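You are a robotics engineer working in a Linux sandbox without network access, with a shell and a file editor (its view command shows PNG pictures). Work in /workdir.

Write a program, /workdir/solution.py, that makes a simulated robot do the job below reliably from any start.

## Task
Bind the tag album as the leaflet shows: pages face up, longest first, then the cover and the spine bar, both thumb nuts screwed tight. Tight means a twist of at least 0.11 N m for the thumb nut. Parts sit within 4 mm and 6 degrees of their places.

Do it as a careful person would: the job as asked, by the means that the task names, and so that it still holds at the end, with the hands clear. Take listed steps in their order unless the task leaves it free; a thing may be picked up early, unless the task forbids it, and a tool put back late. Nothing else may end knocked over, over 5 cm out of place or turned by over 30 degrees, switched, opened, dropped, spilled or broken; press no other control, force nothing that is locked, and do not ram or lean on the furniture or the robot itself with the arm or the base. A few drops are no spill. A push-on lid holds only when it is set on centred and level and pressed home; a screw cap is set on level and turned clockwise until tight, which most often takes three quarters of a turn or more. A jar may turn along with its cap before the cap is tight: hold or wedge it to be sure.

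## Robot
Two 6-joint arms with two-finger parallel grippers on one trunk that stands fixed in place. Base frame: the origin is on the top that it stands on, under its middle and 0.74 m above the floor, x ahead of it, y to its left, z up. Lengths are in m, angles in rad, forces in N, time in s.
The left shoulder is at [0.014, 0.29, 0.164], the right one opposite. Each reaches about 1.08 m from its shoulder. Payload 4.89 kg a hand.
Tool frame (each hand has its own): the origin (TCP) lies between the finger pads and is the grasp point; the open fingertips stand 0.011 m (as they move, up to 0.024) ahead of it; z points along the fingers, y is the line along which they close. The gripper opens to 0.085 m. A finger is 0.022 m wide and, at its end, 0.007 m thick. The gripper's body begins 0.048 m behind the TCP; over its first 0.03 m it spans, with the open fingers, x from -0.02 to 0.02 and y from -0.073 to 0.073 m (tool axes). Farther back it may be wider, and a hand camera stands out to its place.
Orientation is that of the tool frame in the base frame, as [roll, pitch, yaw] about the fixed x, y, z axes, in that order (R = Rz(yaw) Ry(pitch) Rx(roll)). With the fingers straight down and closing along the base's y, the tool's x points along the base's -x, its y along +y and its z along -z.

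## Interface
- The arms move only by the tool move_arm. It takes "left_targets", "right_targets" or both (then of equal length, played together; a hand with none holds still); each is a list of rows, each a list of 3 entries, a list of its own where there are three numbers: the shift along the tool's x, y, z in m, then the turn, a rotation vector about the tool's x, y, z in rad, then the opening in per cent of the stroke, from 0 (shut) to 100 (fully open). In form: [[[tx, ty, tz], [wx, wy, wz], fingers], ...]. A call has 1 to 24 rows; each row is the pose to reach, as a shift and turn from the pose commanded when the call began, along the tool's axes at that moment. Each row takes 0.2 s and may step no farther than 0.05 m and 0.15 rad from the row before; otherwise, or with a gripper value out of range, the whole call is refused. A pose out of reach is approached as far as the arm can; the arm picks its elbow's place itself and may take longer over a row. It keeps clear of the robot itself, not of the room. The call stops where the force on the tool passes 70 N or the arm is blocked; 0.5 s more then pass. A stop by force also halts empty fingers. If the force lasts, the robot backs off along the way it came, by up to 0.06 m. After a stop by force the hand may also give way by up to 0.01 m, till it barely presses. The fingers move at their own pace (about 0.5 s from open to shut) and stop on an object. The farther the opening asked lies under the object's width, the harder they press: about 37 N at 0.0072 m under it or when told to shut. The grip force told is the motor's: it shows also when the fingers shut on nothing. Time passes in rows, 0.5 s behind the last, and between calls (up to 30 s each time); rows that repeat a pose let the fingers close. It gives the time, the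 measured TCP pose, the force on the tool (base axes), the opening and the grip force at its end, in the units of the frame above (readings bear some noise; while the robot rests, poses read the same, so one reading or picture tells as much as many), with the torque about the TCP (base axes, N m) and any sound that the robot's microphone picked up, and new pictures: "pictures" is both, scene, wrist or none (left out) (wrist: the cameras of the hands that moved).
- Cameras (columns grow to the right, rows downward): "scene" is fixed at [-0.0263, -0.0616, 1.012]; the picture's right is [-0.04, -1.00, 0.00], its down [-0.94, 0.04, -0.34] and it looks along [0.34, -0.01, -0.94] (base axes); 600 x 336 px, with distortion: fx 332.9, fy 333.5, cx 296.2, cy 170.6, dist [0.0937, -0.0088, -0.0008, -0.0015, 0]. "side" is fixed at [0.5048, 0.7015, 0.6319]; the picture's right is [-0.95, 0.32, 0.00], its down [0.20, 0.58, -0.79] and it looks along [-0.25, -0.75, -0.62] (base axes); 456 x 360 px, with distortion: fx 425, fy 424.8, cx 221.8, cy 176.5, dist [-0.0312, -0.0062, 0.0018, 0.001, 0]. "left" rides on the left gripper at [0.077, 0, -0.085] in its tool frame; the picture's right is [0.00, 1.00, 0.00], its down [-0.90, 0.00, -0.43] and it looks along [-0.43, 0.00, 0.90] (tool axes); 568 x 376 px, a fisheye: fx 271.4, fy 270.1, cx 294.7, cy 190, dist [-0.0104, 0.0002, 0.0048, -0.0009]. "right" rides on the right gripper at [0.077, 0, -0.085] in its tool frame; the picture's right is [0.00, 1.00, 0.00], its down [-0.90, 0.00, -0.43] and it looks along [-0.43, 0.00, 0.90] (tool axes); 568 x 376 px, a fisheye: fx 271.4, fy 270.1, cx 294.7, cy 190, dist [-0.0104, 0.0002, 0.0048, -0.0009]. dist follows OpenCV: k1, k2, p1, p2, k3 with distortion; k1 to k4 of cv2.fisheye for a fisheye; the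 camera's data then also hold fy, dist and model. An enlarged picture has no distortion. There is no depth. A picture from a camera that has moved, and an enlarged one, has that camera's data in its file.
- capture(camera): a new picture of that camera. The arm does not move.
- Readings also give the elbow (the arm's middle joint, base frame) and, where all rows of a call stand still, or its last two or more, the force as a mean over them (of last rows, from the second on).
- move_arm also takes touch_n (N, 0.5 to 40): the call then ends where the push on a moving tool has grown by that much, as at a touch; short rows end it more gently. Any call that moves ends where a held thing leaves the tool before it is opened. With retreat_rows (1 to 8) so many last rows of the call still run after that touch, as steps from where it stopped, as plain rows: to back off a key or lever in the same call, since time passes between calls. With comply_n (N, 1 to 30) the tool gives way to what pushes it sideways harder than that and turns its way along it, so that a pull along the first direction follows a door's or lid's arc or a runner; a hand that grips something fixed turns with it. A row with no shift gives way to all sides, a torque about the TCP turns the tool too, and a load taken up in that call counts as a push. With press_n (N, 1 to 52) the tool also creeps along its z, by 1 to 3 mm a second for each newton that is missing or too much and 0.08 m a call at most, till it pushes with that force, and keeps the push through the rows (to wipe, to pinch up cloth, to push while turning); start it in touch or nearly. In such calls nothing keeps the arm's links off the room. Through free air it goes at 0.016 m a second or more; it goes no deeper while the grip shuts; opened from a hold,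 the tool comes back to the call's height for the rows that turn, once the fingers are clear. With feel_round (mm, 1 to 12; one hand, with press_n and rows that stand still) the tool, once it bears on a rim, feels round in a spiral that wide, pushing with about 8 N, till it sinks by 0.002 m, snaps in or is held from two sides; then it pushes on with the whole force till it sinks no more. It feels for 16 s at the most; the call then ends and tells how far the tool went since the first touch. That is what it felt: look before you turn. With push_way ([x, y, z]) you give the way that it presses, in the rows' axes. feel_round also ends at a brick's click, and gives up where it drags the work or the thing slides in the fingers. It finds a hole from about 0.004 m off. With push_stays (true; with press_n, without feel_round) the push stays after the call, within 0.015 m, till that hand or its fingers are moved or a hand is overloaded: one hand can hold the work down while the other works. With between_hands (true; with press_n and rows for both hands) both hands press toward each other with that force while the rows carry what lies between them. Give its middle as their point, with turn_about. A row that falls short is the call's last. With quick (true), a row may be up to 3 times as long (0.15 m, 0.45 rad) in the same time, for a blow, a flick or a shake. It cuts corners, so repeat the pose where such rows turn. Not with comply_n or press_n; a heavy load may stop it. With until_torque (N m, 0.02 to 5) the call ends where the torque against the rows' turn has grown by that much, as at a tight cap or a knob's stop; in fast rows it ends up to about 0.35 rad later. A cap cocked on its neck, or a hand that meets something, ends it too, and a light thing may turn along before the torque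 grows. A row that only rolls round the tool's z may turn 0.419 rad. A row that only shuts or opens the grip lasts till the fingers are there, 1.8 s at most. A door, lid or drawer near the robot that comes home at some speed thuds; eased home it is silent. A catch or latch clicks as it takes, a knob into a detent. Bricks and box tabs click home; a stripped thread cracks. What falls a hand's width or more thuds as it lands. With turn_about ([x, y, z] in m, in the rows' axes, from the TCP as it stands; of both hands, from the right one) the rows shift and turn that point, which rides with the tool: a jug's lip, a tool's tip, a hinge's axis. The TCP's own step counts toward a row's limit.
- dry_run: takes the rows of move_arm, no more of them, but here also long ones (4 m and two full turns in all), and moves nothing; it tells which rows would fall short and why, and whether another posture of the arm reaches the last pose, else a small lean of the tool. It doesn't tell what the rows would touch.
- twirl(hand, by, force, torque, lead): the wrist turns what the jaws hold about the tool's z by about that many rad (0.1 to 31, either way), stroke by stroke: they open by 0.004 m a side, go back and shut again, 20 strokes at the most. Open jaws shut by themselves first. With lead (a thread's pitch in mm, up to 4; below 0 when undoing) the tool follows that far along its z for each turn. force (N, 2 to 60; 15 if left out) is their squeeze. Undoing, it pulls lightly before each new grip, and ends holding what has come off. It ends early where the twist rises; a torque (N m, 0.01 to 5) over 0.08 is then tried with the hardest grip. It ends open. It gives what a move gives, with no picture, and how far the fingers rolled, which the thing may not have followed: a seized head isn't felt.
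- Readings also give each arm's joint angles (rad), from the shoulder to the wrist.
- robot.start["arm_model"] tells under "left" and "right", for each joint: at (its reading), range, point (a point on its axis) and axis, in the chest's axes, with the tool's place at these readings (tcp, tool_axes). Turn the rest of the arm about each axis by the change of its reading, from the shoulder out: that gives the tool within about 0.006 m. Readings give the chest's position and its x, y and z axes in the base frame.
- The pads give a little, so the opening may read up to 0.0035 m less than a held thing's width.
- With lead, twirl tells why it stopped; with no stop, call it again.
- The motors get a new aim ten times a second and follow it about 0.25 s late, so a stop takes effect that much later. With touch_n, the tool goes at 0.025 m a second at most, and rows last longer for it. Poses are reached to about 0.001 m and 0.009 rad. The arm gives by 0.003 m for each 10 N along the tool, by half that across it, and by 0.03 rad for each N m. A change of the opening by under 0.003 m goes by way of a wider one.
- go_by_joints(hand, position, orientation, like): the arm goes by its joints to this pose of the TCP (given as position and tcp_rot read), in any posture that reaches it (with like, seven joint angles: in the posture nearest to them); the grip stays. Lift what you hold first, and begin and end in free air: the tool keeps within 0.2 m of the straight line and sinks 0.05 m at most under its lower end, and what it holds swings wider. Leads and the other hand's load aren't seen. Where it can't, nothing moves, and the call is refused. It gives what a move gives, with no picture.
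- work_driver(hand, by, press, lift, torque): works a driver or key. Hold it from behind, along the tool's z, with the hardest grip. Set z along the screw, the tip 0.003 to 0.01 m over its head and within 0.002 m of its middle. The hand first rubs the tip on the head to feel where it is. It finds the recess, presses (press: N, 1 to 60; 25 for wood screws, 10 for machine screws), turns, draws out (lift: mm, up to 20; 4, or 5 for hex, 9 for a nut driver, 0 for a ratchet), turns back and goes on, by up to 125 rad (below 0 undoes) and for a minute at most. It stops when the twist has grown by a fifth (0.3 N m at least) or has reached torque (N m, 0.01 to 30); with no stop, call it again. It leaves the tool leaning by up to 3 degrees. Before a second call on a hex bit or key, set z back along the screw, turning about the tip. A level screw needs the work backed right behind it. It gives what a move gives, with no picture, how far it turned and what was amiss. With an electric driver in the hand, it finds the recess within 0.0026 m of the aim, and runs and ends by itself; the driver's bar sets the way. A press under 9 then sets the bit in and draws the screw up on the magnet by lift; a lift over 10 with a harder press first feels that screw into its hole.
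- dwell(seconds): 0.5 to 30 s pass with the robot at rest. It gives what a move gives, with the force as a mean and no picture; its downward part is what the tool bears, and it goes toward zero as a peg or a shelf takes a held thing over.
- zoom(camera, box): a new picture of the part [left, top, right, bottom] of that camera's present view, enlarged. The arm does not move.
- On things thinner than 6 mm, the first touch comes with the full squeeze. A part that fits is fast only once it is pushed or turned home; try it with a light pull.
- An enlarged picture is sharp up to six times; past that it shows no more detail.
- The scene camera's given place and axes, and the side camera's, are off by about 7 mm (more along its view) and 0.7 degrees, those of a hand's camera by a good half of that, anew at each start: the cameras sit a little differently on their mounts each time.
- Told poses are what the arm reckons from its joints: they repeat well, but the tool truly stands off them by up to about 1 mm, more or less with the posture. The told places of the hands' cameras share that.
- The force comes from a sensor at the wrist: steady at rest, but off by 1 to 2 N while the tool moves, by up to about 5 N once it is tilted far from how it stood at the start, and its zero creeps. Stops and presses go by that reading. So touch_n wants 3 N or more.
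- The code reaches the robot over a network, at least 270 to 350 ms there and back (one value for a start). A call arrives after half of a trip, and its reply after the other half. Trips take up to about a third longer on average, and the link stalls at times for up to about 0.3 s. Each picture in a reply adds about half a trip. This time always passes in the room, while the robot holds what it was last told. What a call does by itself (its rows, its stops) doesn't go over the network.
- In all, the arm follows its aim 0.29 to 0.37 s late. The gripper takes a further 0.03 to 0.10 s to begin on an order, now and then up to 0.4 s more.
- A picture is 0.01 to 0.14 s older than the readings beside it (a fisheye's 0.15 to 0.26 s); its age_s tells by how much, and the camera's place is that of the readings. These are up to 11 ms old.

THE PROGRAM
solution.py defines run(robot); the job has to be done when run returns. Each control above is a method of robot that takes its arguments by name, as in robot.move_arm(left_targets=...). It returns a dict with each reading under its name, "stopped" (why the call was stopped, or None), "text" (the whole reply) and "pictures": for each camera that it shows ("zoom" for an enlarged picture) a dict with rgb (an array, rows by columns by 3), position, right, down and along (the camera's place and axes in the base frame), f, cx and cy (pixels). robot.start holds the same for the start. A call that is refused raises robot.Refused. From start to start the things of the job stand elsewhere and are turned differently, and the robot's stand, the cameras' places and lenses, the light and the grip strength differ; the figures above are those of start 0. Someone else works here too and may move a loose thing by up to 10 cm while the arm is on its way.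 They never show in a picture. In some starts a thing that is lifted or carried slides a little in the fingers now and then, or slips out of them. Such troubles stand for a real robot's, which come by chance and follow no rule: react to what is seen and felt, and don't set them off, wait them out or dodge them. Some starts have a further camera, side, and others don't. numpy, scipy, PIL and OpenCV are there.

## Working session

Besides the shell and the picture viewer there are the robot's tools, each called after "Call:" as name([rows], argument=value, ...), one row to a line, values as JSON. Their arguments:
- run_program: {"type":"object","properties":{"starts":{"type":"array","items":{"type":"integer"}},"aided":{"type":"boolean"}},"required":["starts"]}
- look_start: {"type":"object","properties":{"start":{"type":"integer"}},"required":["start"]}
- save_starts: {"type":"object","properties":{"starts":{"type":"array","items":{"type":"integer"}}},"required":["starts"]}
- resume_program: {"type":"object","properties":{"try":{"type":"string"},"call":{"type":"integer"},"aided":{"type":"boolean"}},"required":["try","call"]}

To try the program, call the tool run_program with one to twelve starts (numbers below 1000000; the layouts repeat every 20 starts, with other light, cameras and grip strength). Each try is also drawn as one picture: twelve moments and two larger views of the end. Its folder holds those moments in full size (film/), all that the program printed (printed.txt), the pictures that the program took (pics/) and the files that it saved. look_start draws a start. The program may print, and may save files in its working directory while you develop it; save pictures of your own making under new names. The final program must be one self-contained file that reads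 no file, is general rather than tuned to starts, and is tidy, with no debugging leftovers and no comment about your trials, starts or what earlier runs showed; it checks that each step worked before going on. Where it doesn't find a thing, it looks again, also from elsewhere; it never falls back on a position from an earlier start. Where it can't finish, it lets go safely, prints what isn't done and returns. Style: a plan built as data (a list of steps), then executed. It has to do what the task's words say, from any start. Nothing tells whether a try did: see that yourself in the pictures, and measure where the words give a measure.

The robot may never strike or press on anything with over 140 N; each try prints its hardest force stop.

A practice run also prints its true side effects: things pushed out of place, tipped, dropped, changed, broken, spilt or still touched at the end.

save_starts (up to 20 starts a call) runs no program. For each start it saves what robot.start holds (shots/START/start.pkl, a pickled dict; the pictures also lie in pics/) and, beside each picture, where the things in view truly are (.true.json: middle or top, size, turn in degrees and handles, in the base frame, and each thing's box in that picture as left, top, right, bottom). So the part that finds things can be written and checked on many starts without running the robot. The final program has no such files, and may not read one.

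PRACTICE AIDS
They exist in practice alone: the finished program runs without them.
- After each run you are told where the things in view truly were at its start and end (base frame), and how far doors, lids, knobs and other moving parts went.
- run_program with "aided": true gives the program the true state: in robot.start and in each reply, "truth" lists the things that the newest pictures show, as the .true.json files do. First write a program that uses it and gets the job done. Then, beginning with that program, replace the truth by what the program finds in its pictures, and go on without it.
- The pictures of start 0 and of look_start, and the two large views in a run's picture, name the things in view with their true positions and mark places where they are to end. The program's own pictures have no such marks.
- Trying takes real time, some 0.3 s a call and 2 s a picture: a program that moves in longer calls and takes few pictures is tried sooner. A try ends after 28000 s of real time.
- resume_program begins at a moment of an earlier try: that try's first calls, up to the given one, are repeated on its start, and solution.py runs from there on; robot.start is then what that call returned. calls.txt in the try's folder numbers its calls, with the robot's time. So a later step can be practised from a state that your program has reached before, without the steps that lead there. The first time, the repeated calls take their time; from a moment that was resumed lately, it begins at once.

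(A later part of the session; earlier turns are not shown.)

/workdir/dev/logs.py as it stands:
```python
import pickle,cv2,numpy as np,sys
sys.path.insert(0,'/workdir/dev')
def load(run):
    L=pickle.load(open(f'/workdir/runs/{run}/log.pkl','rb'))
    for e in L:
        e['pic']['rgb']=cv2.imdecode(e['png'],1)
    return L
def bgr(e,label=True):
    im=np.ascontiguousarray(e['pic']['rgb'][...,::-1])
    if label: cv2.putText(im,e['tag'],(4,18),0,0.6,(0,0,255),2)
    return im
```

```bash
cd /workdir && cat dev/p5_job.py; cat dev/debug.py; cat dev/lab.py
```

```text
# ---------------------------------------------------------------- the job

PAGES = 6
PITCH = 0.001
NUT_GRIP = 0.0205           # from the TCP to the middle of a nut in the fingers
TIGHT, SNUG = 0.125, 0.165  # the least twist that is accepted, and the one that is aimed at
NUDGES = [(0, 0), (0, 0), (0.9, 0), (-0.9, 0), (0, 0.9), (0, -0.9)]     # in mm, for a hole that does not take


class Job(Bench):
    """The steps of the plan. Each starts by looking at how things are, so that it can be tried again."""

    def __init__(self, robot):
        super().__init__(robot)
        self.attempt = 0

    def make_room(self):
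        for hand in (self.other, self.hand):
            hand.move(Pose(np.array([min(hand.aim.p[0], 0.56), hand.aim.p[1], 0.38]), hand.aim.R))
        self.other.park()
        self.hand.stand_by()

    def calibrate_camera(self):
        for view in self.views_round(np.array([0.34, 0.03, 0.02])):
            plates = labelled_plates(view)
            if plates:
                return self.calibrate(min(plates, key=lambda plate: np.linalg.norm(plate.pose.p - view.tool.p)))
        raise Trouble("no page is to be found")

    def survey(self):
        """Finds the back, the pages, the cover and the bar, and sorts the pages by their length."""
        views, seen = [], []
        bar = Plate("bar", 0.0197, lip=0.00985)
        for stations in SWEEPS:
            for view in self.sweep(stations):
                views.append(view)
                seen += labelled_plates(view)
                bar.pose = bar.pose or find_plate(bar, view)
            plates = []
            for group in clusters(seen, lambda plate: plate.colour, 0.2):
                plates.append(group[-1])
                plates[-1].length = float(np.median([plate.length for plate in group]))
            pages = sorted((plate for plate in plates if plate.kind == "page"), key=lambda page: -page.length)
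            covers = [plate for plate in plates if plate.kind == "cover"]
            self.back = find_back(views)
            if len(pages) == PAGES and len(covers) == 1 and bar.pose and self.back:
                self.plates = pages + covers + [bar]
                for plate in self.plates:
                    plate.home = level(plate.pose.p, plate.pose.heading)
                self.far_limit = max(plate.pose.at(plate.corners())[:, 0].max() for plate in self.plates) + 0.04
                return self.measure_back()
        raise Trouble("not all parts are to be found")

    def measure_back(self):
        view = self.view_of(self.back.at(BACK_CORNERS), 0.015, self.back.heading)
        close = self.hand.look([self.back.at(POST_HEIGHT * UP)], 0.035)
        match = fit(BACK_EDGES, [view, close], self.back, 2 * MM, FLAT)
        if match.support < 0.5:
            raise Trouble("the back is not where it seemed to be")
        self.back = level(match.pose.p, match.pose.heading)
        self.view_album()

    # pages, cover and bar

    def seat(self, index):
        return self.back @ level((index + 1) * THICKNESS * UP, 0)

    def height_on_posts(self, plate, index):
        """How far over its seat a plate hangs face up on both posts; None if it does not."""
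        holes = (self.seat(index).inverse() @ plate.pose).at([[0, y, 0] for y in POSTS])
        gaps = np.abs(holes[:, 0]), np.abs(np.sort(holes[:, 1]) - POSTS)
        right_way = plate.kind == "bar" or plate.pose.R[:, 0] @ self.back.R[:, 0] > 0.8
        below_tips = holes[:, 2].max() + index * THICKNESS < POST_HEIGHT - MM
        if np.max(gaps) < 2 * MM and plate.pose.tilt < 0.5 and right_way and below_tips:
            return float(holes[:, 2].max())
        return None

    def plate_grasps(self, plate):
        """Ways to take a plate across its width, as (cost, poses)."""
        pitch = np.arcsin(plate.pose.R[2, 0])
        options = []
        for end in (1, -1):
            for share in (1, 0):
                axes = fingers_down(heading_of(end * plate.pose.R[:, 0]), np.clip(share * end * pitch, LEAST_LEAN, MOST_LEAN))
                for shift in (0, 0.015, -0.015, 0.03, -0.03) if plate.kind != "bar" else (0,):
                    section = self.section(plate, shift) @ axes
                    middle = (section.min(axis=0) + section.max(axis=0)) / 2
                    middle[2] = section[:, 2].max() + 0.004 - tip_depth(np.ptp(section[:, 1]))
                    grasp = Pose(axes @ middle, axes)
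                    cost = 10 * abs(shift) + (1 - share) * abs(pitch) + self.roll_cost(grasp)
                    if share or abs(pitch) > 0.1:
                        options.append((cost + (end < 0 and plate.kind != "bar"), [grasp.backed_off(0.04), grasp]))
        return options

    @staticmethod
    def section(plate, shift=0.0):
        x = plate.centre[0] + shift
        return plate.pose.at([[x, y, z] for y in (-WIDTH / 2, WIDTH / 2) for z in (0, -THICKNESS)])

    def pick_plate(self, plate):
        poses = self.choose(self.plate_grasps(plate), WIDTH + 0.01, but=plate, skip=max(self.attempt - 2, 0))
        if not poses:
            self.take_other_hand()
            raise Trouble(f"{plate} was out of reach")
        width = float(np.ptp(self.section(plate) @ poses[-1].R[:, 1]))
        self.hand.opening = width + 0.010
        self.hand.travel(poses[0])
        self.grip(plate, poses[-1], width)
        if plate.kind == "bar" and self.held.R[0, 0] < 0:
            self.held = self.held @ TURNED_ROUND

    def take_other_hand(self):
        self.change_hands()
        if self.hand.camera_error is ORIGIN:
            self.calibrate(self.plates[PAGES])

    def route_to_posts(self, plate):
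        """A page is lined up with the album before it passes over it; the rest go straight there."""
        here = (self.back.inverse() @ plate.pose).p
        clear_ahead, clear_behind = here[0] + plate.lip - plate.length > LIP + 0.02, here[0] + plate.lip < LIP - BACK_LENGTH - 0.02
        places = [[here[0], 0, 0]] * bool(clear_ahead or clear_behind) + [[0, 0, 0]]
        return [self.back @ level(place, 0) @ self.held.inverse() for place in places]

    def thread_plate(self, plate, index):
        """Measures the plate in the fingers, lowers its holes over the posts and lets it go."""
        hand = self.hand
        for nudge in NUDGES:
            guess = hand.pose @ self.held
            pose = find_plate(plate, hand.look(guess.at(plate.corners()), 0.010), guess)
            if not pose:
                raise Trouble(f"{plate} does not show in the fingers")
            if plate.kind == "bar":
                pose = Pose(pose.p, guess.R)
            self.held = hand.pose.inverse() @ pose
            over = self.back @ level(np.r_[np.array(nudge) * MM, POST_HEIGHT + THICKNESS + HOVER], 0) @ self.held.inverse()
            if over.tilt < np.pi - 0.3:
                raise Trouble(f"{plate} sits askew in the fingers")
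            hand.move(over, step=0.005, rest=1)
            drop = POST_HEIGHT + HOVER - index * THICKNESS - 0.002
            hand.line(over.shifted(-drop * UP), step=0.004, touch_n=5)
            if over.p[2] - hand.pose.p[2] > HOVER + 0.004:
                self.let_go()
                return hand.rise()
            hand.move(over, rest=1)
        raise Trouble(f"{plate} does not go over the posts")

    def press_down(self, plate, index):
        """Presses on a plate that is stuck on the posts, with the shut fingers between them."""
        hand = self.hand
        hand.opening = 0.002
        tips = self.seat(index).at([-0.012, 0, 0])
        press = Pose(tips + tip_depth(0) * UP, fingers_down(self.back.heading))
        hand.travel(press.at_height(TRANSIT))
        hand.line(press, step=0.004, touch_n=8)
        hand.rise()

    def stack(self, index):
        plate = self.plates[index]
        for _ in range(4):
            self.locate_plate(plate)
            height = self.height_on_posts(plate, index)
            if height is None:
                self.pick_plate(plate)
                if plate.pose.tilt > np.pi / 2:
                    self.turn_over()
                    continue
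                if self.held.tilt < np.pi - 0.2:
                    self.put_back()
                    continue
                self.carry(*self.route_to_posts(plate))
                self.thread_plate(plate, index)
            elif height > 2.5 * MM:
                self.press_down(plate, index)
            plate.pose = find_plate(plate, self.view_album(), self.seat(index)) or plate.pose
            height = self.height_on_posts(plate, index)
            if height is not None and abs(height) < 2.5 * MM:
                self.stacked = index + 1
                return
        raise Trouble(f"{plate} does not come to lie on its seat")

    def turn_over(self):
        raise Trouble("face down")

    # nuts

    def nut_on(self, post, view):
        """The pose of a nut that sits on this post, or None."""
        guesses = [self.back @ level([0, post, z], 0) for z in np.arange(0.039, 0.046, 0.002)]
        pose = fit_nut([view], guesses, 1.5 * MM)
        return pose if pose and pose.tilt < 0.2 and np.linalg.norm((pose.p - guesses[0].p)[:2]) < 0.003 else None

    def view_post(self, post):
        return self.hand.look([self.back.at([0, post, POST_HEIGHT + 0.002])], 0.02)

    def nut_grasps(self, nut):
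        """Ways to take a nut across its sides, the cheaper the more upright it can then be set down."""
        axis = nut.pose.R[:, 2] if nut.pose.tilt > 0.1 else UP
        first = heading_of(axis) if nut.pose.tilt > 0.1 else self.back.heading
        ground = nut.pose.at(nut.bulk)[:, 2].min()
        options = []
        for heading in first + np.arange(24) * np.pi / 12:
            matching = np.clip(-np.arctan2(axis @ way(heading), axis[2]), LEAST_LEAN, MOST_LEAN)
            for lean in {round(value, 2) for value in (matching, LEAST_LEAN, 0, 0.35, MOST_LEAN)}:
                axes = fingers_down(heading, lean)
                if abs(axes[:, 1] @ axis) > 0.15:
                    continue
                grasp = Pose(nut.pose.p, axes).backed_off(NUT_GRIP)
                lowest = grasp.at([[x, 0, tip_depth(2 * NUT_RADIUS)] for x in (-0.011, 0.011)])[:, 2].min()
                grasp = grasp.shifted(max(ground + 0.0015 - lowest, 0) * UP)
                askew = np.arctan2(axes[:, 0] @ axis, -axes[:, 2] @ axis)
                left_over = abs(askew - np.clip(askew, LEAST_LEAN, MOST_LEAN))
                cost = 3 * left_over + (abs(askew) > 0.1) + 0.5 * abs(lean) + self.roll_cost(grasp)
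                options.append((cost, [grasp.backed_off(0.04), grasp]))
        return options

    def pick_nut(self):
        """Finds a nut, checks its pose from the hand's way in as well, and grips it."""
        hand = self.hand
        views = [self.locate_nut()]
        nut = self.nuts[0]
        for _ in range(3):
            poses = self.choose(self.nut_grasps(nut), 0.028, but=nut, skip=max(self.attempt - 2, 0))
            if not poses:
                self.take_other_hand()
                raise Trouble("the nut was out of reach")
            hand.opening = 0.05
            hand.travel(poses[0])
            views = [views[-1], hand.look([nut.pose.p], 0.018)]
            before, pose = nut.pose, fit_nut(views, [nut.pose], 2 * MM)
            nut.pose = pose or find_nut(views[-1], before.p) or before
            if pose and pose.R[:, 2] @ before.R[:, 2] > 0.99:
                hand.set_fingers(0.028)
                return self.grip(nut, poses[-1].shifted(pose.p - before.p), 2 * NUT_RADIUS)
        raise Trouble("the views of the nut do not agree")

    def stand_nut_up(self):
        """Sets the nut in hand down where a page lay, leaning the hand to get it as upright as may be."""
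        nut, axis = self.load, self.held.R[:, 2]
        lean = np.clip(np.arctan2(axis[0], -axis[2]), LEAST_LEAN, MOST_LEAN)
        options = []
        for page in self.plates[:PAGES]:
            spot = page.home.at(page.centre)
            spot[2] = self.back.p[2] + 0.004
            for heading in np.arange(8) * np.pi / 4:
                axes = fingers_down(heading, lean)
                tool = Pose(spot - axes @ self.held.p, axes)
                if all(np.linalg.norm(other.pose.p - spot) > 0.05 for other in self.nuts[1:]):
                    cost = np.linalg.norm(spot - nut.pose.p) + self.roll_cost(tool)
                    options.append((cost, [tool.at_height(TRANSIT), tool]))
        poses = self.choose(options, 0.028, but=nut)
        if not poses:
            raise Trouble("there is no place to set the nut down")
        self.set_down(poses[-1])

    def thread_nut(self, post):
        """Measures the nut in the fingers, lowers it until the post's tip is in its hole and lets it go."""
        hand = self.hand
        mouth = np.array([0, 0, -NUT_HEIGHT / 2])
        axes = fingers_down(self.back.heading)
        self.carry(Pose(self.back.at([0, post, 0]) - axes @ self.held.at(mouth), axes))
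        for nudge in NUDGES:
            guess = hand.pose @ self.held
            view = hand.look([guess.p], 0.016)
            pose = fit_nut([view], [guess.shifted(z * MM * UP) for z in (0, -3, -6)], 2 * MM) or find_nut(view, guess.p)
            if not pose:
                raise Trouble("the nut does not show in the fingers")
            self.held = hand.pose.inverse() @ pose
            if pose.tilt > 0.25:
                raise Trouble("the nut sits askew in the fingers")
            upright = swing(pose.R[:, 2], UP) @ hand.pose.R if pose.tilt > 0.05 else hand.aim.R
            tip = self.back.at(np.array([0, post, POST_HEIGHT]) + np.r_[nudge, 0] * MM)
            over = Pose(tip + HOVER * UP - upright @ self.held.at(mouth), upright)
            hand.move(over, step=0.005, rest=1)
            touched = hand.line(over.shifted(-(HOVER + 0.007) * UP), step=0.002, touch_n=4)
            if touched and over.p[2] - hand.pose.p[2] > HOVER + 0.002:
                self.let_go()
                return
            hand.move(over, rest=1)
        raise Trouble("the nut does not go onto its post")

    def twist_by_hand(self):
        """Turns the nut on with the hardest grip until it is snug; gives the twist that it took."""
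        hand = self.hand
        start, zero, twist = hand.aim, hand.twist(), 0.0
        hand.set_fingers(0)
        for angle in np.arange(0.06, 0.5, 0.04):
            hand.line(start.nudged([0, 0, 0, 0, 0, angle]))
            twist = max(twist, hand.twist() - zero)
            if twist > SNUG:
                break
        hand.set_fingers(0.028)
        return twist

    def tighten(self, post):
        hand = self.hand
        seat = self.seat(self.stacked - 1).p[2] + NUT_HEIGHT / 2
        twisted = False
        for _ in range(7):
            nut = self.nut_on(post, self.view_post(post))
            if not nut:
                raise Trouble("the nut is not on its post")
            hand.opening = 0.028
            grasp = Pose(nut.p + NUT_GRIP * UP, fingers_down(self.back.heading))
            if hand.pose.p[2] > grasp.p[2] + 0.01:
                hand.travel(grasp.at_height(TRANSIT + 0.005))
                hand.arrived(grasp, hand.line(grasp, step=0.004, touch_n=5))
            hand.move(grasp, rest=1)
            if twisted and nut.p[2] < seat + 1.5 * MM and self.twist_by_hand() > TIGHT:
                return hand.rise(TRANSIT + 0.005)
            to_go = 2 * np.pi * max(nut.p[2] - seat, 0) / PITCH
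            twisted = hand.twirl(min(to_go + 8, 22), SNUG - 0.015, PITCH) or to_go < 4
        raise Trouble("the nut does not get tight")

    def fasten(self, post):
        self.capped.discard(post)
        self.view_album()
        if not self.nut_on(post, self.view_post(post)):
            for _ in range(4):
                self.pick_nut()
                if self.held.tilt > np.pi - 0.15:
                    break
                self.stand_nut_up()
            else:
                raise Trouble("the nut does not stand up")
            self.thread_nut(post)
            if self.nut_on(post, self.view_post(post)):
                self.nuts.pop(0)
        self.capped.add(post)
        self.tighten(post)

    # the end

    def inspect(self):
        """Checks that both nuts are down on the bar."""
        self.view_album()
        for post in POSTS:
            nut = self.nut_on(post, self.view_post(post))
            if not nut or nut.p[2] > self.seat(self.stacked - 1).p[2] + NUT_HEIGHT / 2 + 2 * MM:
                self.fasten(post)

    def withdraw(self):
        self.hand.stand_by()

    def recover(self):
        """Frees the hand: puts down what it holds, notes where a lost part fell, and goes up."""
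        hand = self.hand
        try:
            if hand.holding:
                self.stand_nut_up() if isinstance(self.load, Nut) else self.put_back()
        except Trouble as trouble:
            print(f"  could not put the part back: {trouble}")
            if hand.holding:
                hand.line(hand.aim.at_height(0.015), step=0.004, touch_n=3)
        if self.load:
            lost = self.load
            self.let_go()
            lost.pose = lost.pose.at_height(min(lost.pose.p[2], 0.02))
        elif hand.pose.p[2] < TRANSIT:
            hand.set_fingers(min(hand.width + 0.008, STROKE))
        hand.line(hand.aim.at_height(max(hand.aim.p[2], TRANSIT)))


ATTEMPTS = 8
PLAN = [
    ("make room for the working hand", Job.make_room, ()),
    ("calibrate its camera", Job.calibrate_camera, ()),
    ("find the parts", Job.survey, ()),
    *[(f"put page {index + 1} on the posts", Job.stack, (index,)) for index in range(PAGES)],
    ("put the cover on", Job.stack, (PAGES,)),
    ("put the spine bar on", Job.stack, (PAGES + 1,)),
    ("screw the first nut tight", Job.fasten, (POSTS[0],)),
    ("screw the second nut tight", Job.fasten, (POSTS[1],)),
    ("inspect the album", Job.inspect, ()),
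    ("take the hand away", Job.withdraw, ()),
]


def carry_out(job, title, step, arguments):
    """Tries one step until it works; tells whether it did."""
    for job.attempt in range(ATTEMPTS):
        try:
            if job.attempt:
                job.recover()
            step(job, *arguments)
            print(f"done: {title}")
            return True
        except Trouble as trouble:
            print(f"trouble ({title}): {trouble}")
    return False


def run(robot):
    job = Job(robot)
    for number, (title, step, arguments) in enumerate(PLAN):
        if not carry_out(job, title, step, arguments):
            print("NOT DONE: " + "; ".join(title for title, _, _ in PLAN[number:-1]))
            carry_out(job, *PLAN[-1]) if carry_out(job, "let go", Job.recover, ()) else None
            return


# ======== development only ========
import pickle, traceback, time as _time
np.set_printoptions(precision=4, suppress=True, linewidth=200)
_LOG = []; _R = {}
def _show(P):
    return 'None' if P is None else f"{(P.p*1000).round(1)} hd {np.degrees(P.heading):.1f} tilt {np.degrees(P.tilt):.1f}"
def _say(*a): print(f"   [{_R.get('L',{}).get('clock',0):.0f}s #{_R.get('n',0)}]", *a)
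_call = Hand.call
def _c(self, control, **kw):
    _R['L'] = self.readings; _R['n'] = _R.get('n', 0) + 1
    r = _call(self, control, **kw)
    if r.get('stopped'): _say('STOP', control, r['stopped'][:110], self.pose.p, 'w', self.width)
    for l in r['text'].split('\n'):
        if 'sound' in l or 'heard' in l or 'thud' in l: _say('SOUND', l[:150])
    return r
Hand.call = _c
_look = Hand.look
def _l(self, points, margin):
    v = _look(self, points, margin)
    import inspect
    tag = '/'.join(f.function for f in inspect.stack()[1:4][::-1])
    _LOG.append(dict(tag=f"{len(_LOG)} {tag}", pic={k: x for k, x in v.data.items() if k != 'rgb'}, png=cv2.imencode('.png', v.rgb)[1], tool=(v.tool.p, v.tool.R),
                     truth=self.readings.get('truth'), width=self.width, err=(self.camera_error.p, self.camera_error.R)))
    return v
Hand.look = _l
def _truth(name, near):
    T = [t for t in (_R['L'].get('truth') or []) if t['name'] in name]
    if not T or near is None: return ''
    t = min(T, key=lambda t: np.linalg.norm(np.array(t['centre']) - near))
    return f"err {((near - t['centre'])*1000).round(1)} true yaw {t['yaw']} tilt {t['tilt']}"
_bf = best_fit
def best_fit(*a, **k):
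    _R['m'] = _bf(*a, **k); return _R['m']
_fp = find_plate
def find_plate(plate, view, guess=None):
    P = _fp(plate, view, guess)
    _say(f'pic{len(_LOG)-1}', plate, _show(P), f"sup {_R['m'].support:.2f}", _truth(('album page', 'album cover', 'spine bar'), P and P.at(plate.centre))); return P
_fn = fit_nut
def fit_nut(views, guesses, reach):
    P = _fn(views, guesses, reach)
    _say(f'pic{len(_LOG)-1} nut', _show(P), f"sup {_R['m'].support:.2f}", _truth(('thumb nut',), P and P.p)); return P
_ce = camera_error
def camera_error(*a):
    e, m = _ce(*a); _say('calib', len(a[0]), (e.p*1000).round(2), np.degrees(rotvec(e.R)).round(2), f'misfit {m*1000:.2f}'); return e, m
def _wrap(cls, name, after=None):
    f = getattr(cls, name)
    def g(self, *a, **k):
        r = f(self, *a, **k)
        _say(name, after(self, r) if after else ''); return r
    setattr(cls, name, g)
_wrap(Bench, 'view_album', lambda s, r: f"back {_show(s.back)} sup {_R['m'].support:.2f}")
_wrap(Bench, 'grip', lambda s, r: f"tcp {_show(s.hand.pose)} w {s.hand.width} F {s.hand.reading('gripper_force')} held {_show(s.held)}")
_wrap(Bench, 'let_go', lambda s, r: f"tcp {_show(s.hand.pose)} held {_show(s.held)}")
_wrap(Bench, 'carry', lambda s, r: f"tcp {_show(s.hand.pose)}")
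_wrap(Job, 'measure_back', lambda s, r: str([(str(p), p.colour is not None and p.colour.round(2).tolist()) for p in s.plates]) + f' far {s.far_limit:.3f}')
_wrap(Hand, 'twist', lambda s, r: f'{r:.3f} w {s.width} F {s.reading("gripper_force")}')
_wrap(Hand, 'twirl', lambda s, r: f"{r} rolled {s.readings.get('fingers rolled')} strokes {s.readings.get('strokes')} tcp {_show(s.pose)}")
_ch = Bench.choose
def _choose(self, options, *a, **k):
    n = [0]; f = Hand.reaches
    def g(h, *p): n[0] += 1; return f(h, *p)
    Hand.reaches = g
    try: r = _ch(self, options, *a, **k)
    finally: Hand.reaches = f
    _R['n'] += n[0]
    if n[0] != 1 or not r: _say('choose: tried', n[0], r and _show(r[-1]))
    return r
Bench.choose = _choose
_run = run
def run(robot):
    try: _run(robot)
    except Exception: print(traceback.format_exc())
    finally: pickle.dump(_LOG, open('log.pkl', 'wb'))
import sys,glob; sys.path.insert(0,'/workdir/dev')
from logs import *; from mont import mont
for f in sorted(glob.glob('/workdir/dev/p[12]*.py')): exec(compile(open(f).read(),f,'exec'))
np.set_printoptions(precision=4,suppress=True,linewidth=170)
def view(e,err=None):
    return View(e['pic'],err or ORIGIN,Pose(*e['tool']),e['width'])
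def draw(v,edges,pose,im=None,col=(0,255,0),k=2):
    if im is None: im=cv2.resize(np.ascontiguousarray(v.rgb[...,::-1]),None,fx=k,fy=k,interpolation=cv2.INTER_CUBIC)
    r=match_edges(edges,pose,v,0.3*MM)
    if r is None: return im
    for p,w in zip(v.project(pose.at(r[0])),r[3]):
        cv2.circle(im,tuple(int(x) for x in np.round(((p+0.5)*k-0.5)*16)),20,col if w>0.4 else (0,0,255),-1,cv2.LINE_AA,4)
    return im
def things(e,name,size=None): return [t for t in e['truth'] if t['name']==name and (size is None or t['size'][0]==size)]
def show(P): return f"{(P.p*1000).round(2)} hd {np.degrees(P.heading):.2f} n {np.degrees(P.R[:2,2]).round(2)}"
```

View /workdir/start0/pics/000_scene.png

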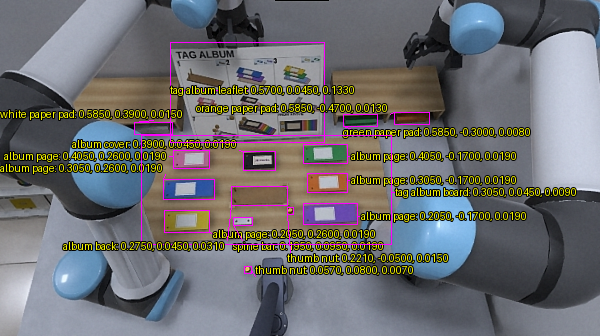

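```bash
cd /workdir && ls runs runs/012_start6 && head -c 2500 truth.txt && cat dev/x_torque.py dev/logs.py dev/mont.py && nproc && free -g
```

```text
runs:
002_start6
003_start0
004_start0
005_start0
006_start0
007_start0
008_start0
009_start0
010_start0
011_start10
011_start6
012_start1
012_start10
012_start6
013_start1
014_start1
015_start1

runs/012_start6:
calls.txt
film
film.png
log.pkl
pics
printed.txt
solution.py
===== 0 ['scene', 'right', 'left', 'side'] [0.6433, 0.0719, 0.256] [0.5054, -0.4134, 0.3175] [3.141, 0.0, -3.141] [-3.14, 0.0, -3.14] [0.0001, 0.0001, 0.164] [-0.0263 -0.0616  1.012 ] (336, 600, 3) (376, 568, 3)
   album back [0.275, 0.045, 0.031] [0.17, 0.056, 0.046] -90.0 0 [0.008, 0.054] 
   album cover [0.39, 0.045, 0.019] [0.1, 0.056, 0.004] -90.0 0 [0.017, 0.021] 
   album page [0.205, -0.17, 0.019] [0.16, 0.056, 0.004] -90.0 0 [0.017, 0.021] 
   album page [0.305, 0.26, 0.019] [0.15, 0.056, 0.004] -90.0 0 [0.017, 0.021] 
   album page [0.405, -0.17, 0.019] [0.14, 0.056, 0.004] -90.0 0 [0.017, 0.021] 
   album page [0.205, 0.26, 0.019] [0.13, 0.056, 0.004] -90.0 0 [0.017, 0.021] 
   album page [0.305, -0.17, 0.019] [0.12, 0.056, 0.004] -90.0 0 [0.017, 0.021] 
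   album page [0.405, 0.26, 0.019] [0.11, 0.056, 0.004] -90.0 0 [0.017, 0.021] 
   green paper pad [0.585, -0.3, 0.008] [0.105, 0.148, 0.016] -89.0 0 [0.0, 0.016] 
   orange paper pad [0.585, -0.47, 0.013] [0.105, 0.148, 0.025] -89.0 0 [0.0, 0.025] 
   spine bar [0.195, 0.095, 0.019] [0.02, 0.056, 0.004] 0.0 0 [0.017, 0.021] 
   tag album board [0.305, 0.045, 0.009] [0.8, 0.32, 0.017] -90.0 0 [0.0, 0.017] 
   tag album leaflet [0.57, 0.045, 0.133] [0.42, 0.193, 0.265] -90.0 0 [0.0, 0.265] 
   thumb nut [0.057, 0.08, 0.007] [0.018, 0.018, 0.014] 95.0 0 [0.0, 0.014] 
   thumb nut [0.221, -0.05, 0.015] [0.018, 0.018, 0.014] 7.0 0 [0.008, 0.022] 
   white paper pad [0.585, 0.39, 0.015] [0.105, 0.148, 0.03] -91.0 0 [0.0, 0.03] 
===== 1 ['scene', 'right', 'left', 'side'] [0.6186, 0.2182, 0.2621] [0.4789, -0.2917, 0.2609] [3.141, 0.002, -3.141] [3.14, 0.002, -3.14] [-0.0001, -0.0, 0.1641] [0.3167 0.2044 0.9965] (336, 600, 3) (376, 568, 3)
   album back [0.325, 0.095, 0.031] [0.17, 0.056, 0.046] -90.0 0 [0.008, 0.054] 
   album cover [0.44, 0.095, 0.019] [0.1, 0.056, 0.004] -90.0 0 [0.017, 0.021] 
   album page [0.255, -0.12, 0.019] [0.16, 0.056, 0.004] -90.0 0 [0.017, 0.021] 
   album page [0.355, 0.31, 0.019] [0.15, 0.056, 0.004] -90.0 0 [0.017, 0.021] 
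   album page [0.455, -0.12, 0.019] [0.14, 0.056, 0.004] -90.0 0 [0.017, 0.021] 
   album page [0.255, 0.31, 0.019] [0.13, 0.056, 0.004] -90.0 0 [0.017, 0.021] 
   album page [0.355, -0.12, 0.019] [0.12, 0.056, 0.004] -90.0 0 [0.017, 0.021] 
   album page [0.455, 0.31, 0.019] [0.11, 0.056, 0.004] -90.0 0 [0.017, 0.021] 
   green paper pad [0.635, -0.25, 0.008] [0.105, 0.148, 0.016] -90.0 0 [0.0, 0.016] 
   orange paper pad [0.635, -0.42, 0.013] [0.105,

# ======== experiment ========
def run(robot):
    S = dict(robot.start)
    if 'arm_model' not in S:
        robot.start['arm_model'] = {'right': {'point': [[0.014, -0.29, 0]]}}
    h = Hand(robot, 'right', S)
    P = np.array([0.342, 0.168, 0.053])
    def yaw():
        h.look([P], 0.01)
        t = min([t for t in S['truth'] if t['name'] == 'thumb nut'], key=lambda t: np.linalg.norm(np.array(t['centre']) - P))
        return t['yaw']
    def tz(n=3): return [h.call('dwell', seconds=0.5)['right_torque'][2] for _ in range(n)]
    def regrip(hd):
        h.set_fingers(0.028)
        h.play(h.arc(h.aim, Pose(P + NUT_GRIP * UP, fingers_down(hd)), 0.03))
        z = tz(2)
        h.set_fingers(0)
        return z
    def roll(step, n):
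        g = h.aim; a0 = h.pose.heading
        h.play([g.nudged([0, 0, 0, 0, 0, step * (k + 1)]) for k in range(n)])
        print(f'step {step} x{n} heading {np.degrees(h.pose.heading):.1f} T {S["right_torque"]} force {S["right_ft_force"]} w {h.width} yaw {yaw()} t {S["clock"]}', flush=True)
    print('zero', regrip(4.4))
    roll(0.14, 14)
    for k in range(18): roll(0.02, 3)
    for step, n in ((0.14, 10), (0.4, 4), (0.4, 4), (0.4, 4), (0.14, 10)):
        print('zero', regrip(3.1))
        roll(step, n)
    h.set_fingers(0.028)
import pickle,cv2,numpy as np,sys
sys.path.insert(0,'/workdir/dev')
def load(run):
    L=pickle.load(open(f'/workdir/runs/{run}/log.pkl','rb'))
    for e in L:
        e['pic']['rgb']=cv2.imdecode(e['png'],1)
    return L
def bgr(e,label=True):
    im=np.ascontiguousarray(e['pic']['rgb'][...,::-1])
    if label: cv2.putText(im,e['tag'],(4,18),0,0.6,(0,0,255),2)
    return im
import sys,cv2,numpy as np,os
def mont(files,out,cols=3,w=600):
    ims=[]
    for f in files:
        im=cv2.imread(f) if isinstance(f,str) else f
        h=int(im.shape[0]*w/im.shape[1]); im=cv2.resize(im,(w,h),interpolation=cv2.INTER_CUBIC if w>im.shape[1] else cv2.INTER_AREA)
        if isinstance(f,str): cv2.putText(im,os.path.basename(f)[:-4],(4,16),0,0.55,(0,0,255),2)
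        ims.append(im)
    rows=[]
    for i in range(0,len(ims),cols):
        r=ims[i:i+cols]; H=max(x.shape[0] for x in r)
        r=[np.pad(x,((0,H-x.shape[0]),(0,0),(0,0))) for x in r]+[np.zeros((H,w,3),np.uint8)]*(cols-len(r))
        rows.append(np.hstack(r))
    cv2.imwrite(out,np.vstack(rows))
if __name__=='__main__':
    mont(sys.argv[4:],sys.argv[1],int(sys.argv[2]),int(sys.argv[3]))
2
               total        used        free      shared  buff/cache   available
Mem:               3           0           3           0           0           3
Swap:              0           0           0
```

```bash
cd /workdir && cut -c1-190 runs/012_start6/printed.txt | head -150
```

```text
done: make room for the working hand
   [41s #26] calib 6 [-4.3   4.42 -3.75] [ 0.15 -0.04  0.25] misfit 0.08
done: calibrate its camera
   [50s #29] pic7 the bar None sup 0.49 
   [53s #31] pic8 the bar [245.1 145.2  18. ] hd -0.2 tilt 1.5 sup 0.93 err [ 0.   0.2 -3. ] true yaw 0.0 tilt 0
   [69s #41] view_album back [324.8 167.   12.9] hd 89.8 tilt 0.0 sup 0.95
   [69s #41] measure_back [('the 160 mm page', [-0.05999999865889549, -0.3199999928474426, 0.3799999952316284]), ('the 149 mm page', [-0.4099999964237213, -0.10000000149011612, 0.50999999046
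done: find the parts
   [72s #44] pic14 the 160 mm page [254.9 -52.8  20.1] hd 89.8 tilt 0.4 sup 0.96 err [-0.3 -0.6 -0.9] true yaw -90.0 tilt 0
   [80s #49] grip tcp [ 254.9 -120.6   32.2] hd 89.8 tilt 179.9 w 0.0559 F 18.7 held [67.8 -0.2 12.2] hd -0.0 tilt 179.6
   [86s #51] carry tcp [325.   99.4  77.1] hd 89.8 tilt 179.5
   [86s #52] pic15 the 160 mm page [325.1 166.6  61.1] hd 89.7 tilt 0.4 sup 0.93 err [-0.2 -1.2 -0.9] true yaw -90.0 tilt 1
   [93s #55] let_go tcp [325.2  99.4  34.6] hd 89.8 tilt 180.0 held [67.2 -0.3 16. ] hd 0.1 tilt 179.9
   [96s #58] view_album back [324.9 167.1  12.9] hd 89.8 tilt 0.0 sup 0.90
   [96s #58] pic16 the 160 mm page [325.4 166.9  16.7] hd 89.7 tilt 0.2 sup 0.90 err [-0.  -0.9 -1.2] true yaw -90.0 tilt 0
done: put page 1 on the posts
   [100s #61] pic17 the 149 mm page [354.8 372.1  20.1] hd 89.8 tilt 0.2 sup 0.97 err [-0.4 -0.5 -0.9] true yaw -90.0 tilt 0
   [109s #66] grip tcp [354.5 309.5  31.6] hd 89.9 tilt 180.0 w 0.0559 F 18.2 held [62.6  0.2 11.5] hd 0.1 tilt 179.8
   [113s #68] carry tcp [324.  104.   77.3] hd 89.8 tilt 179.6
   [113s #69] pic18 the 149 mm page [324.3 166.9  61.4] hd 89.7 tilt 0.2 sup 0.92 err [-0.  -0.7 -1.6] true yaw -90.0 tilt 0
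   [121s #72] let_go tcp [324.4 104.6  39.1] hd 89.9 tilt 179.9 held [62.9 -0.  15.8] hd 0.1 tilt 179.8
   [124s #75] view_album back [325.2 167.   12.9] hd 89.8 tilt 0.0 sup 0.88
   [124s #75] pic19 the 149 mm page [324.8 166.9  20.9] hd 89.7 tilt 0.4 sup 0.90 err [-0.6 -0.8 -1. ] true yaw -90.0 tilt 0
done: put page 2 on the posts
   [128s #78] pic20 the 140 mm page [454.7 -62.7  19.9] hd 89.8 tilt 0.0 sup 0.94 err [-0.5 -0.8 -1.1] true yaw -90.0 tilt 0
   [136s #83] grip tcp [ 454.9 -120.4   30.9] hd 89.8 tilt 179.9 w 0.0559 F 19.1 held [57.7 -0.4 11. ] hd -0.0 tilt 179.9
   [142s #85] carry tcp [325.8 109.2  76.8] hd 89.8 tilt 179.9
   [142s #86] pic21 the 140 mm page [326.1 166.6  65.8] hd 89.8 tilt 0.3 sup 0.89 err [-0.1 -1.5 -1.2] true yaw -90.0 tilt 0
   [147s #88] STOP move_arm stopped in row 9 (right hand): the force on the tool changed by as much as was asked; the commanded pose now l [0.325  0.1096 0.041 ] w 0.0559
   [149s #89] let_go tcp [324.9 109.6  41. ] hd 89.8 tilt 179.9 held [57.4  0.1 11. ] hd -0.0 tilt 179.6
   [152s #92] view_album back [325.2 167.2  12.9] hd 89.8 tilt 0.0 sup 0.93
   [152s #92] pic22 the 140 mm page [325.4 167.2  24.7] hd 89.7 tilt 0.4 sup 0.88 err [ 0.  -1.  -1.1] true yaw -90.0 tilt 0
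done: put page 3 on the posts
   [156s #95] pic23 the 129 mm page [255.1 361.8  19.8] hd 89.8 tilt 0.2 sup 0.95 err [-0.1 -0.7 -1.1] true yaw -90.0 tilt 0
   [164s #100] grip tcp [255.4 310.   32. ] hd 89.8 tilt 179.7 w 0.0559 F 18.5 held [51.9 -0.4 12.1] hd 0.0 tilt 179.9
   [168s #102] carry tcp [325.2 115.1  77.3] hd 89.8 tilt 179.8
   [168s #103] pic24 the 129 mm page [325.2 167.3  61.7] hd 89.7 tilt 0.3 sup 0.90 err [-0.1 -0.3 -1. ] true yaw -90.0 tilt 0
   [173s #105] STOP move_arm stopped in row 6 (right hand): the force on the tool changed by as much as was asked; the commanded pose now l [0.326  0.1154 0.0629] w 0.0559
   [175s #106] let_go tcp [325.9 115.4  62.8] hd 89.9 tilt 179.8 held [52.2 -0.  15.5] hd 0.2 tilt 179.7
   [178s #109] view_album back [325.5 167.5  12.9] hd 89.6 tilt 0.0 sup 0.95
   [178s #109] pic25 the 129 mm page [325.7 167.2  28.6] hd 89.4 tilt 0.1 sup 0.91 err [ 0.2 -0.3 -1.4] true yaw -90.0 tilt 0
done: put page 4 on the posts
   [181s #112] pic26 the 120 mm page [355.  -73.1  19.7] hd 89.8 tilt 0.2 sup 0.91 err [-0.2 -0.9 -1.1] true yaw -90.0 tilt 0
   [190s #117] grip tcp [ 355.3 -120.9   31.2] hd 89.9 tilt 179.6 w 0.0559 F 18.8 held [47.9 -0.4 11.2] hd 0.1 tilt 179.8
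   [195s #119] carry tcp [326.2 119.7  78.1] hd 89.4 tilt 179.9
   [195s #120] pic27 the 120 mm page [326.4 167.7  67. ] hd 89.4 tilt 0.1 sup 0.89 err [-0.1 -1.1 -1.1] true yaw -90.0 tilt 0
   [200s #122] STOP move_arm stopped in row 6 (right hand): the force on the tool changed by as much as was asked; the commanded pose now l [0.3257 0.1195 0.0579] w 0.0559
   [202s #123] let_go tcp [325.7 119.6  58.3] hd 89.4 tilt 179.9 held [47.9 -0.3 11.2] hd 0.0 tilt 179.8
   [204s #126] view_album back [325.4 167.1  12.9] hd 89.5 tilt 0.0 sup 0.83
   [204s #126] pic28 the 120 mm page [325.4 166.8  33.3] hd 89.2 tilt 0.0 sup 0.83 err [-0.3 -1.  -0.8] true yaw -91.0 tilt 0
done: put page 5 on the posts
   [208s #129] pic29 the 110 mm page [455.2 352.   19.5] hd 89.8 tilt 0.0 sup 0.92 err [ 0.  -0.8 -1.5] true yaw -90.0 tilt 0
   [216s #134] grip tcp [455.1 309.8  31.1] hd 89.9 tilt 180.0 w 0.0559 F 19.3 held [42.2  0.  11.6] hd 0.1 tilt 180.0
   [221s #136] carry tcp [324.6 124.7  77.2] hd 89.9 tilt 180.0
   [221s #137] pic30 the 110 mm page [324.7 166.7  65.5] hd 89.8 tilt 0.0 sup 0.88 err [-0.4 -1.1 -1.4] true yaw -90.0 tilt 0
   [226s #139] STOP move_arm stopped in row 6 (right hand): the force on the tool changed by as much as was asked; the commanded pose now l [0.3251 0.1253 0.0528] w 0.0559
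   [228s #140] let_go tcp [325.  125.3  52.9] hd 89.4 tilt 179.9 held [42.   0.1 11.7] hd 0.1 tilt 180.0
   [231s #143] view_album back [325.5 167.2  12.9] hd 89.6 tilt 0.0 sup 0.94
   [231s #143] pic31 the 110 mm page [325.7 167.4  36.6] hd 89.3 tilt 0.5 sup 0.87 err [ 0.2 -1.3 -1.3] true yaw -91.0 tilt 0
done: put page 6 on the posts
   [234s #146] pic32 the cover [439.7 131.8  19.5] hd 89.8 tilt 0.3 sup 0.93 err [-0.5 -1.  -1.4] true yaw -90.0 tilt 0
   [242s #151] grip tcp [439.7  94.5  30.4] hd 90.0 tilt 179.6 w 0.0559 F 18.2 held [37.4  0.  10.7] hd 0.3 tilt 179.8
   [246s #153] carry tcp [324.9 129.6  77.1] hd 89.5 tilt 179.9
   [246s #154] pic33 the cover [325.7 166.5  66.7] hd 89.3 tilt 0.4 sup 0.88 err [-0.8 -1.2 -1.5] true yaw -91.0 tilt 1
   [251s #156] STOP move_arm stopped in row 5 (right hand): the force on the tool changed by as much as was asked; the commanded pose now l [0.3254 0.1303 0.0566] w 0.0559
   [253s #157] let_go tcp [325.4 130.2  56.7] hd 90.0 tilt 179.9 held [37.   0.4 10.4] hd 0.2 tilt 179.7
   [255s #160] view_album back [325.5 167.3  12.9] hd 89.5 tilt 0.0 sup 0.86
   [255s #160] pic34 the cover [325.5 167.7  40.6] hd 89.8 tilt 0.4 sup 0.89 err [-0.7 -1.1 -1.3] true yaw -90.0 tilt 0
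done: put the cover on
   [260s #163] pic35 the bar [244.9 143.8  20. ] hd -180.0 tilt 1.6 sup 0.96 err [-0.1 -1.2 -1. ] true yaw 0.0 tilt 0
   [268s #168] grip tcp [245.2 144.4  32. ] hd 180.0 tilt 178.3 w 0.0559 F 21.9 held [-0.1 -0.6 12. ] hd -0.0 tilt 179.7
   [273s #170] carry tcp [326.2 167.3  77.9] hd 89.4 tilt 179.8
   [273s #171] pic36 the bar [326.  165.5  64.9] hd 89.2 tilt 3.8 sup 0.85 err [-0.1 -2.6 -2.1] true yaw -90.0 tilt 2
   [277s #173] STOP move_arm stopped in row 4 (right hand): the force on the tool changed by as much as was asked; the commanded pose now l [0.3261 0.1694 0.0679] w 0.0559
   [279s #175] pic37 the bar [325.2 167.1  61.1] hd 89.3 tilt 1.3 sup 0.85 err [ 0.2 -2.9 -1.9] true yaw -91.0 tilt 2
   [283s #177] STOP move_arm stopped in row 4 (right hand): the force on the tool changed by as much as was asked; the commanded pose now l [0.3253 0.1694 0.0684] w 0.0559
   [284s #179] pic38 the bar [325.3 167.2  60.5] hd 89.3 tilt 1.2 sup 0.86 err [-0.8 -1.8 -2.5] true yaw -90.0 tilt 2
   [288s #181] STOP move_arm stopped in row 4 (right hand): the force on the tool changed by as much as was asked; the commanded pose now l [0.3256 0.1705 0.0689] w 0.0559
   [290s #183] pic39 the bar [325.5 167.5  60.7] hd 89.3 tilt 1.3 sup 0.85 err [-0.5 -2.5 -2.3] true yaw -91.0 tilt 2
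   [296s #186] let_go tcp [325.3 168.1  59.4] hd 89.5 tilt 179.4 held [-1.8 -0.  12.9] hd -0.0 tilt 179.7
   [299s #189] view_album back [325.5 167.5  12.9] hd 89.8 tilt 0.0 sup 0.85
   [299s #189] pic40 the bar [325.3 167.2  43.1] hd -90.8 tilt 5.0 sup 0.88 err [ 0.4 -1.  -2.9] true yaw -90.0 tilt 0
done: put the spine bar on
   [301s #191] view_album back [325.4 167.7  12.9] hd 89.9 tilt 0.0 sup 0.82
   [301s #192] pic42 nut None sup 0.26 
   [320s #204] pic48 nut [184.7 -11.8  10. ] hd 5.4 tilt 32.4 sup 0.88 err [-0.3 -0.8 -0. ] true yaw -40.0 tilt 33
   [320s #208] choose: tried 4 [184.7 -11.8  30.5] hd 150.2 tilt 180.0
   [327s #211] pic49 nut None sup 0.48 
   [327s #211] pic49 nut None sup 0.32 
   [338s #217] pic50 nut None sup 0.10 
   [338s #217] pic50 nut None sup 0.60 
   [341s #220] pic51 nut None sup 0.08 
   [341s #220] pic51 nut None sup 0.35 
trouble (screw the first nut tight): the views of the nut do not agree
   [354s #225] view_album back [325.6 167.4  12.9] hd 89.9 tilt 0.0 sup 0.83
   [354s #226] pic53 nut None sup 0.27 
   [363s #236] pic57 nut [161.6  62.6   5.5] hd 0.0 tilt 0.1 sup 0.86 err [-0.4 -1.4 -1.5] true yaw -31.0 tilt 0
   [368s #240] pic58 nut [161.6  62.8   5.8] hd 0.0 tilt 0.2 sup 0.84 err [-0.4 -1.2 -1.2] true yaw -31.0 tilt 0
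   [375s #244] grip tcp [161.8  62.8  26.8] hd 105.1 tilt 179.9 w 0.0181 F 22.3 held [ 0.  -0.1 21. ] hd 105.1 tilt 179.7
   [378s #246] STOP move_arm stopped in row 2 (right hand): the held thing left the tool; the commanded pose is now the measured one [0.1632 0.0638 0.0601] w 0.0111
trouble (screw the first nut tight): the part slipped out of the fingers
   [380s #247] let_go tcp [162.9  63.7  60.2] hd 104.6 tilt 179.8 held [ 0.  -0.1 21. ] hd 105.1 tilt 179.7
   [383s #250] view_album back [325.4 167.6  12.9] hd 89.9 tilt 0.0 sup 0.81
   [383s #251] pic60 nut None sup 0.29 
   [387s #255] pic62 nut [163.9 112.9   5.9] hd 3.7 tilt 84.9 sup 0.92 err [-0.1 -1.1 -3.1] true yaw -177.0 tilt 86
   [393s #259] pic63 nut [163.9 113.2   8.3] hd 4.1 tilt 84.9 sup 0.87 err [-0.1 -0.8 -0.7] true yaw -177.0 tilt 86
   [401s #263] grip tcp [163.9  99.9  25.8] hd 90.9 tilt 140.0 w 0.0178 F 18.9 held [-1.1  0.2 22. ] hd 68.6 tilt 135.1
   [406s #266] carry tcp [253.3 320.   61.9] hd 90.0 tilt 155.4
   [409s #267] STOP move_arm stopped in row 9 (right hand): the force on the tool changed by as much as was asked; the commanded pose now l [0.2541 0.3197 0.0371] w 0.0178
   [411s #268] let_go tcp [254.2 319.8  37.4] hd 90.0 tilt 155.5 held [-1.1  0.2 22. ] hd 68.6 tilt 135.1
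   [417s #274] pic65 nut [254.  310.8  13.6] hd -0.0 tilt 0.3 sup 0.85 err [ 0.  -1.2 -1.4] true yaw -157.0 tilt 0
   [421s #278] pic66 nut [254.  311.2  14.4] hd -0.0 tilt 0.4 sup 0.84 err [ 0.  -0.8 -0.6] true yaw -157.0 tilt 0
   [429s #282] grip tcp [253.8 311.   34.9] hd 105.1 tilt 180.0 w 0.0178 F 18.9 held [ 0.1  0.3 20.5] hd 105.1 tilt 179.6
   [433s #284] carry tcp [343.  167.7  84.9] hd 89.8 tilt 179.9
   [433s #285] pic67 nut [343.1 167.   64.4] hd -15.3 tilt 0.8 sup 0.87 err [ 0.1 -2.  -0.6] true yaw -172.0 tilt 0
   [437s #287] STOP move_arm stopped in row 5 (right hand): the force on the tool changed by as much as was asked; the commanded pose now l [0.3431 0.1684 0.0792] w 0.0178
   [439s #289] pic68 nut [343.  167.8  64.6] hd -15.2 tilt 0.6 sup 0.88 err [ 0.  -1.2 -0.4] true yaw -168.0 tilt 0
   [443s #291] STOP move_arm stopped in row 6 (right hand): the force on the tool changed by as much as was asked; the commanded pose now l [0.3434 0.1683 0.0776] w 0.0178
   [445s #292] let_go tcp [343.4 168.3  77.6] hd 89.8 tilt 179.9 held [-0.6 -0.1 20.6] hd 105.1 tilt 179.3
   [445s #293] pic69 nut [343.5 167.4  56.9] hd 89.9 tilt 0.8 sup 0.87 err [-0.5 -1.6 -1.1] true yaw -167.0 tilt 0
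   [445s #294] pic70 nut [343.5 167.4  56.9] hd 89.9 tilt 0.9 sup 0.87 err [-0.5 -1.6 -1.1] true yaw -167.0 tilt 0
   [507s #296] twirl False rolled 15.882 strokes 6 tcp [342.2 168.3  76. ] hd 79.8 tilt 180.0
   [507s #297] pic71 nut [342.2 167.6  54.8] hd 89.9 tilt 0.6 sup 0.86 err [-0.8 -1.4 -1.2] true yaw 8.0 tilt 0
   [579s #299] twirl False rolled 19.024 strokes 7 tcp [343.5 168.5  72.1] hd 79.4 tilt 179.6
   [579s #300] pic72 nut [343.4 167.3  52.3] hd 89.9 tilt 0.8 sup 0.79 err [-0.6 -1.7 -0.7] true yaw 7.0 tilt 0
   [606s #302] STOP twirl the twist at the wrist rose to the torque asked for [0.3426 0.1675 0.0729] w 0.0274
   [606s #302] twirl True rolled 2.81 strokes 3 tcp [342.6 167.5  72.9] hd 113.7 tilt 179.7
   [606s #303] pic73 nut [343.1 166.1  51.9] hd 89.9 tilt 1.2 sup 0.77 err [ 0.1 -1.9 -1.1] true yaw -177.0 tilt 0
   [612s #307] twist -0.023 w 0.0274 F 0.1
   [619s #312] twist 0.010 w 0.0181 F 31.8
   [624s #316] twist -0.010 w 0.0178 F 31.6
   [630s #320] twist -0.020 w 0.0178 F 31.8
   [635s #324] twist -0.007 w 0.0178 F 31.6
   [640s #328] twist -0.017 w 0.017 F 31.5
   [646s #332] twist 0.000 w 0.017 F 31.7
   [651s #336] twist 0.010 w 0.0178 F 31.1
   [656s #340] twist 0.020 w 0.0178 F 31.7
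   [662s #344] twist 0.013 w 0.0178 F 31.9
   [667s #348] twist 0.030 w 0.0178 F 31.7
   [672s #352] twist 0.033 w 0.0178 F 31.6
   [693s #354] STOP twirl the twist at the wrist rose to the torque asked for [0.343  0.1667 0.0723] w 0.0263
   [693s #354] twirl True rolled 0.017 strokes 2 tcp [343.  166.7  72.3] hd -119.8 tilt 179.6
   [693s #355] pic74 nut [343.3 167.   51.8] hd 89.9 tilt 0.9 sup 0.81 err [-0.7 -1.  -1.2] true yaw 171.0 tilt 0
   [703s #359] twist -0.020 w 0.0285 F 0.1
   [710s #364] twist 0.047 w 0.0181 F 32.2
   [715s #368] twist 0.053 w 0.0181 F 32.3
   [721s #372] twist 0.040 w 0.0181 F 31.9
   [726s #376] twist 0.027 w 0.0181 F 32.0
   [731s #380] twist 0.030 w 0.0181 F 32.0
   [737s #384] twist 0.030 w 0.0181 F 31.6
```

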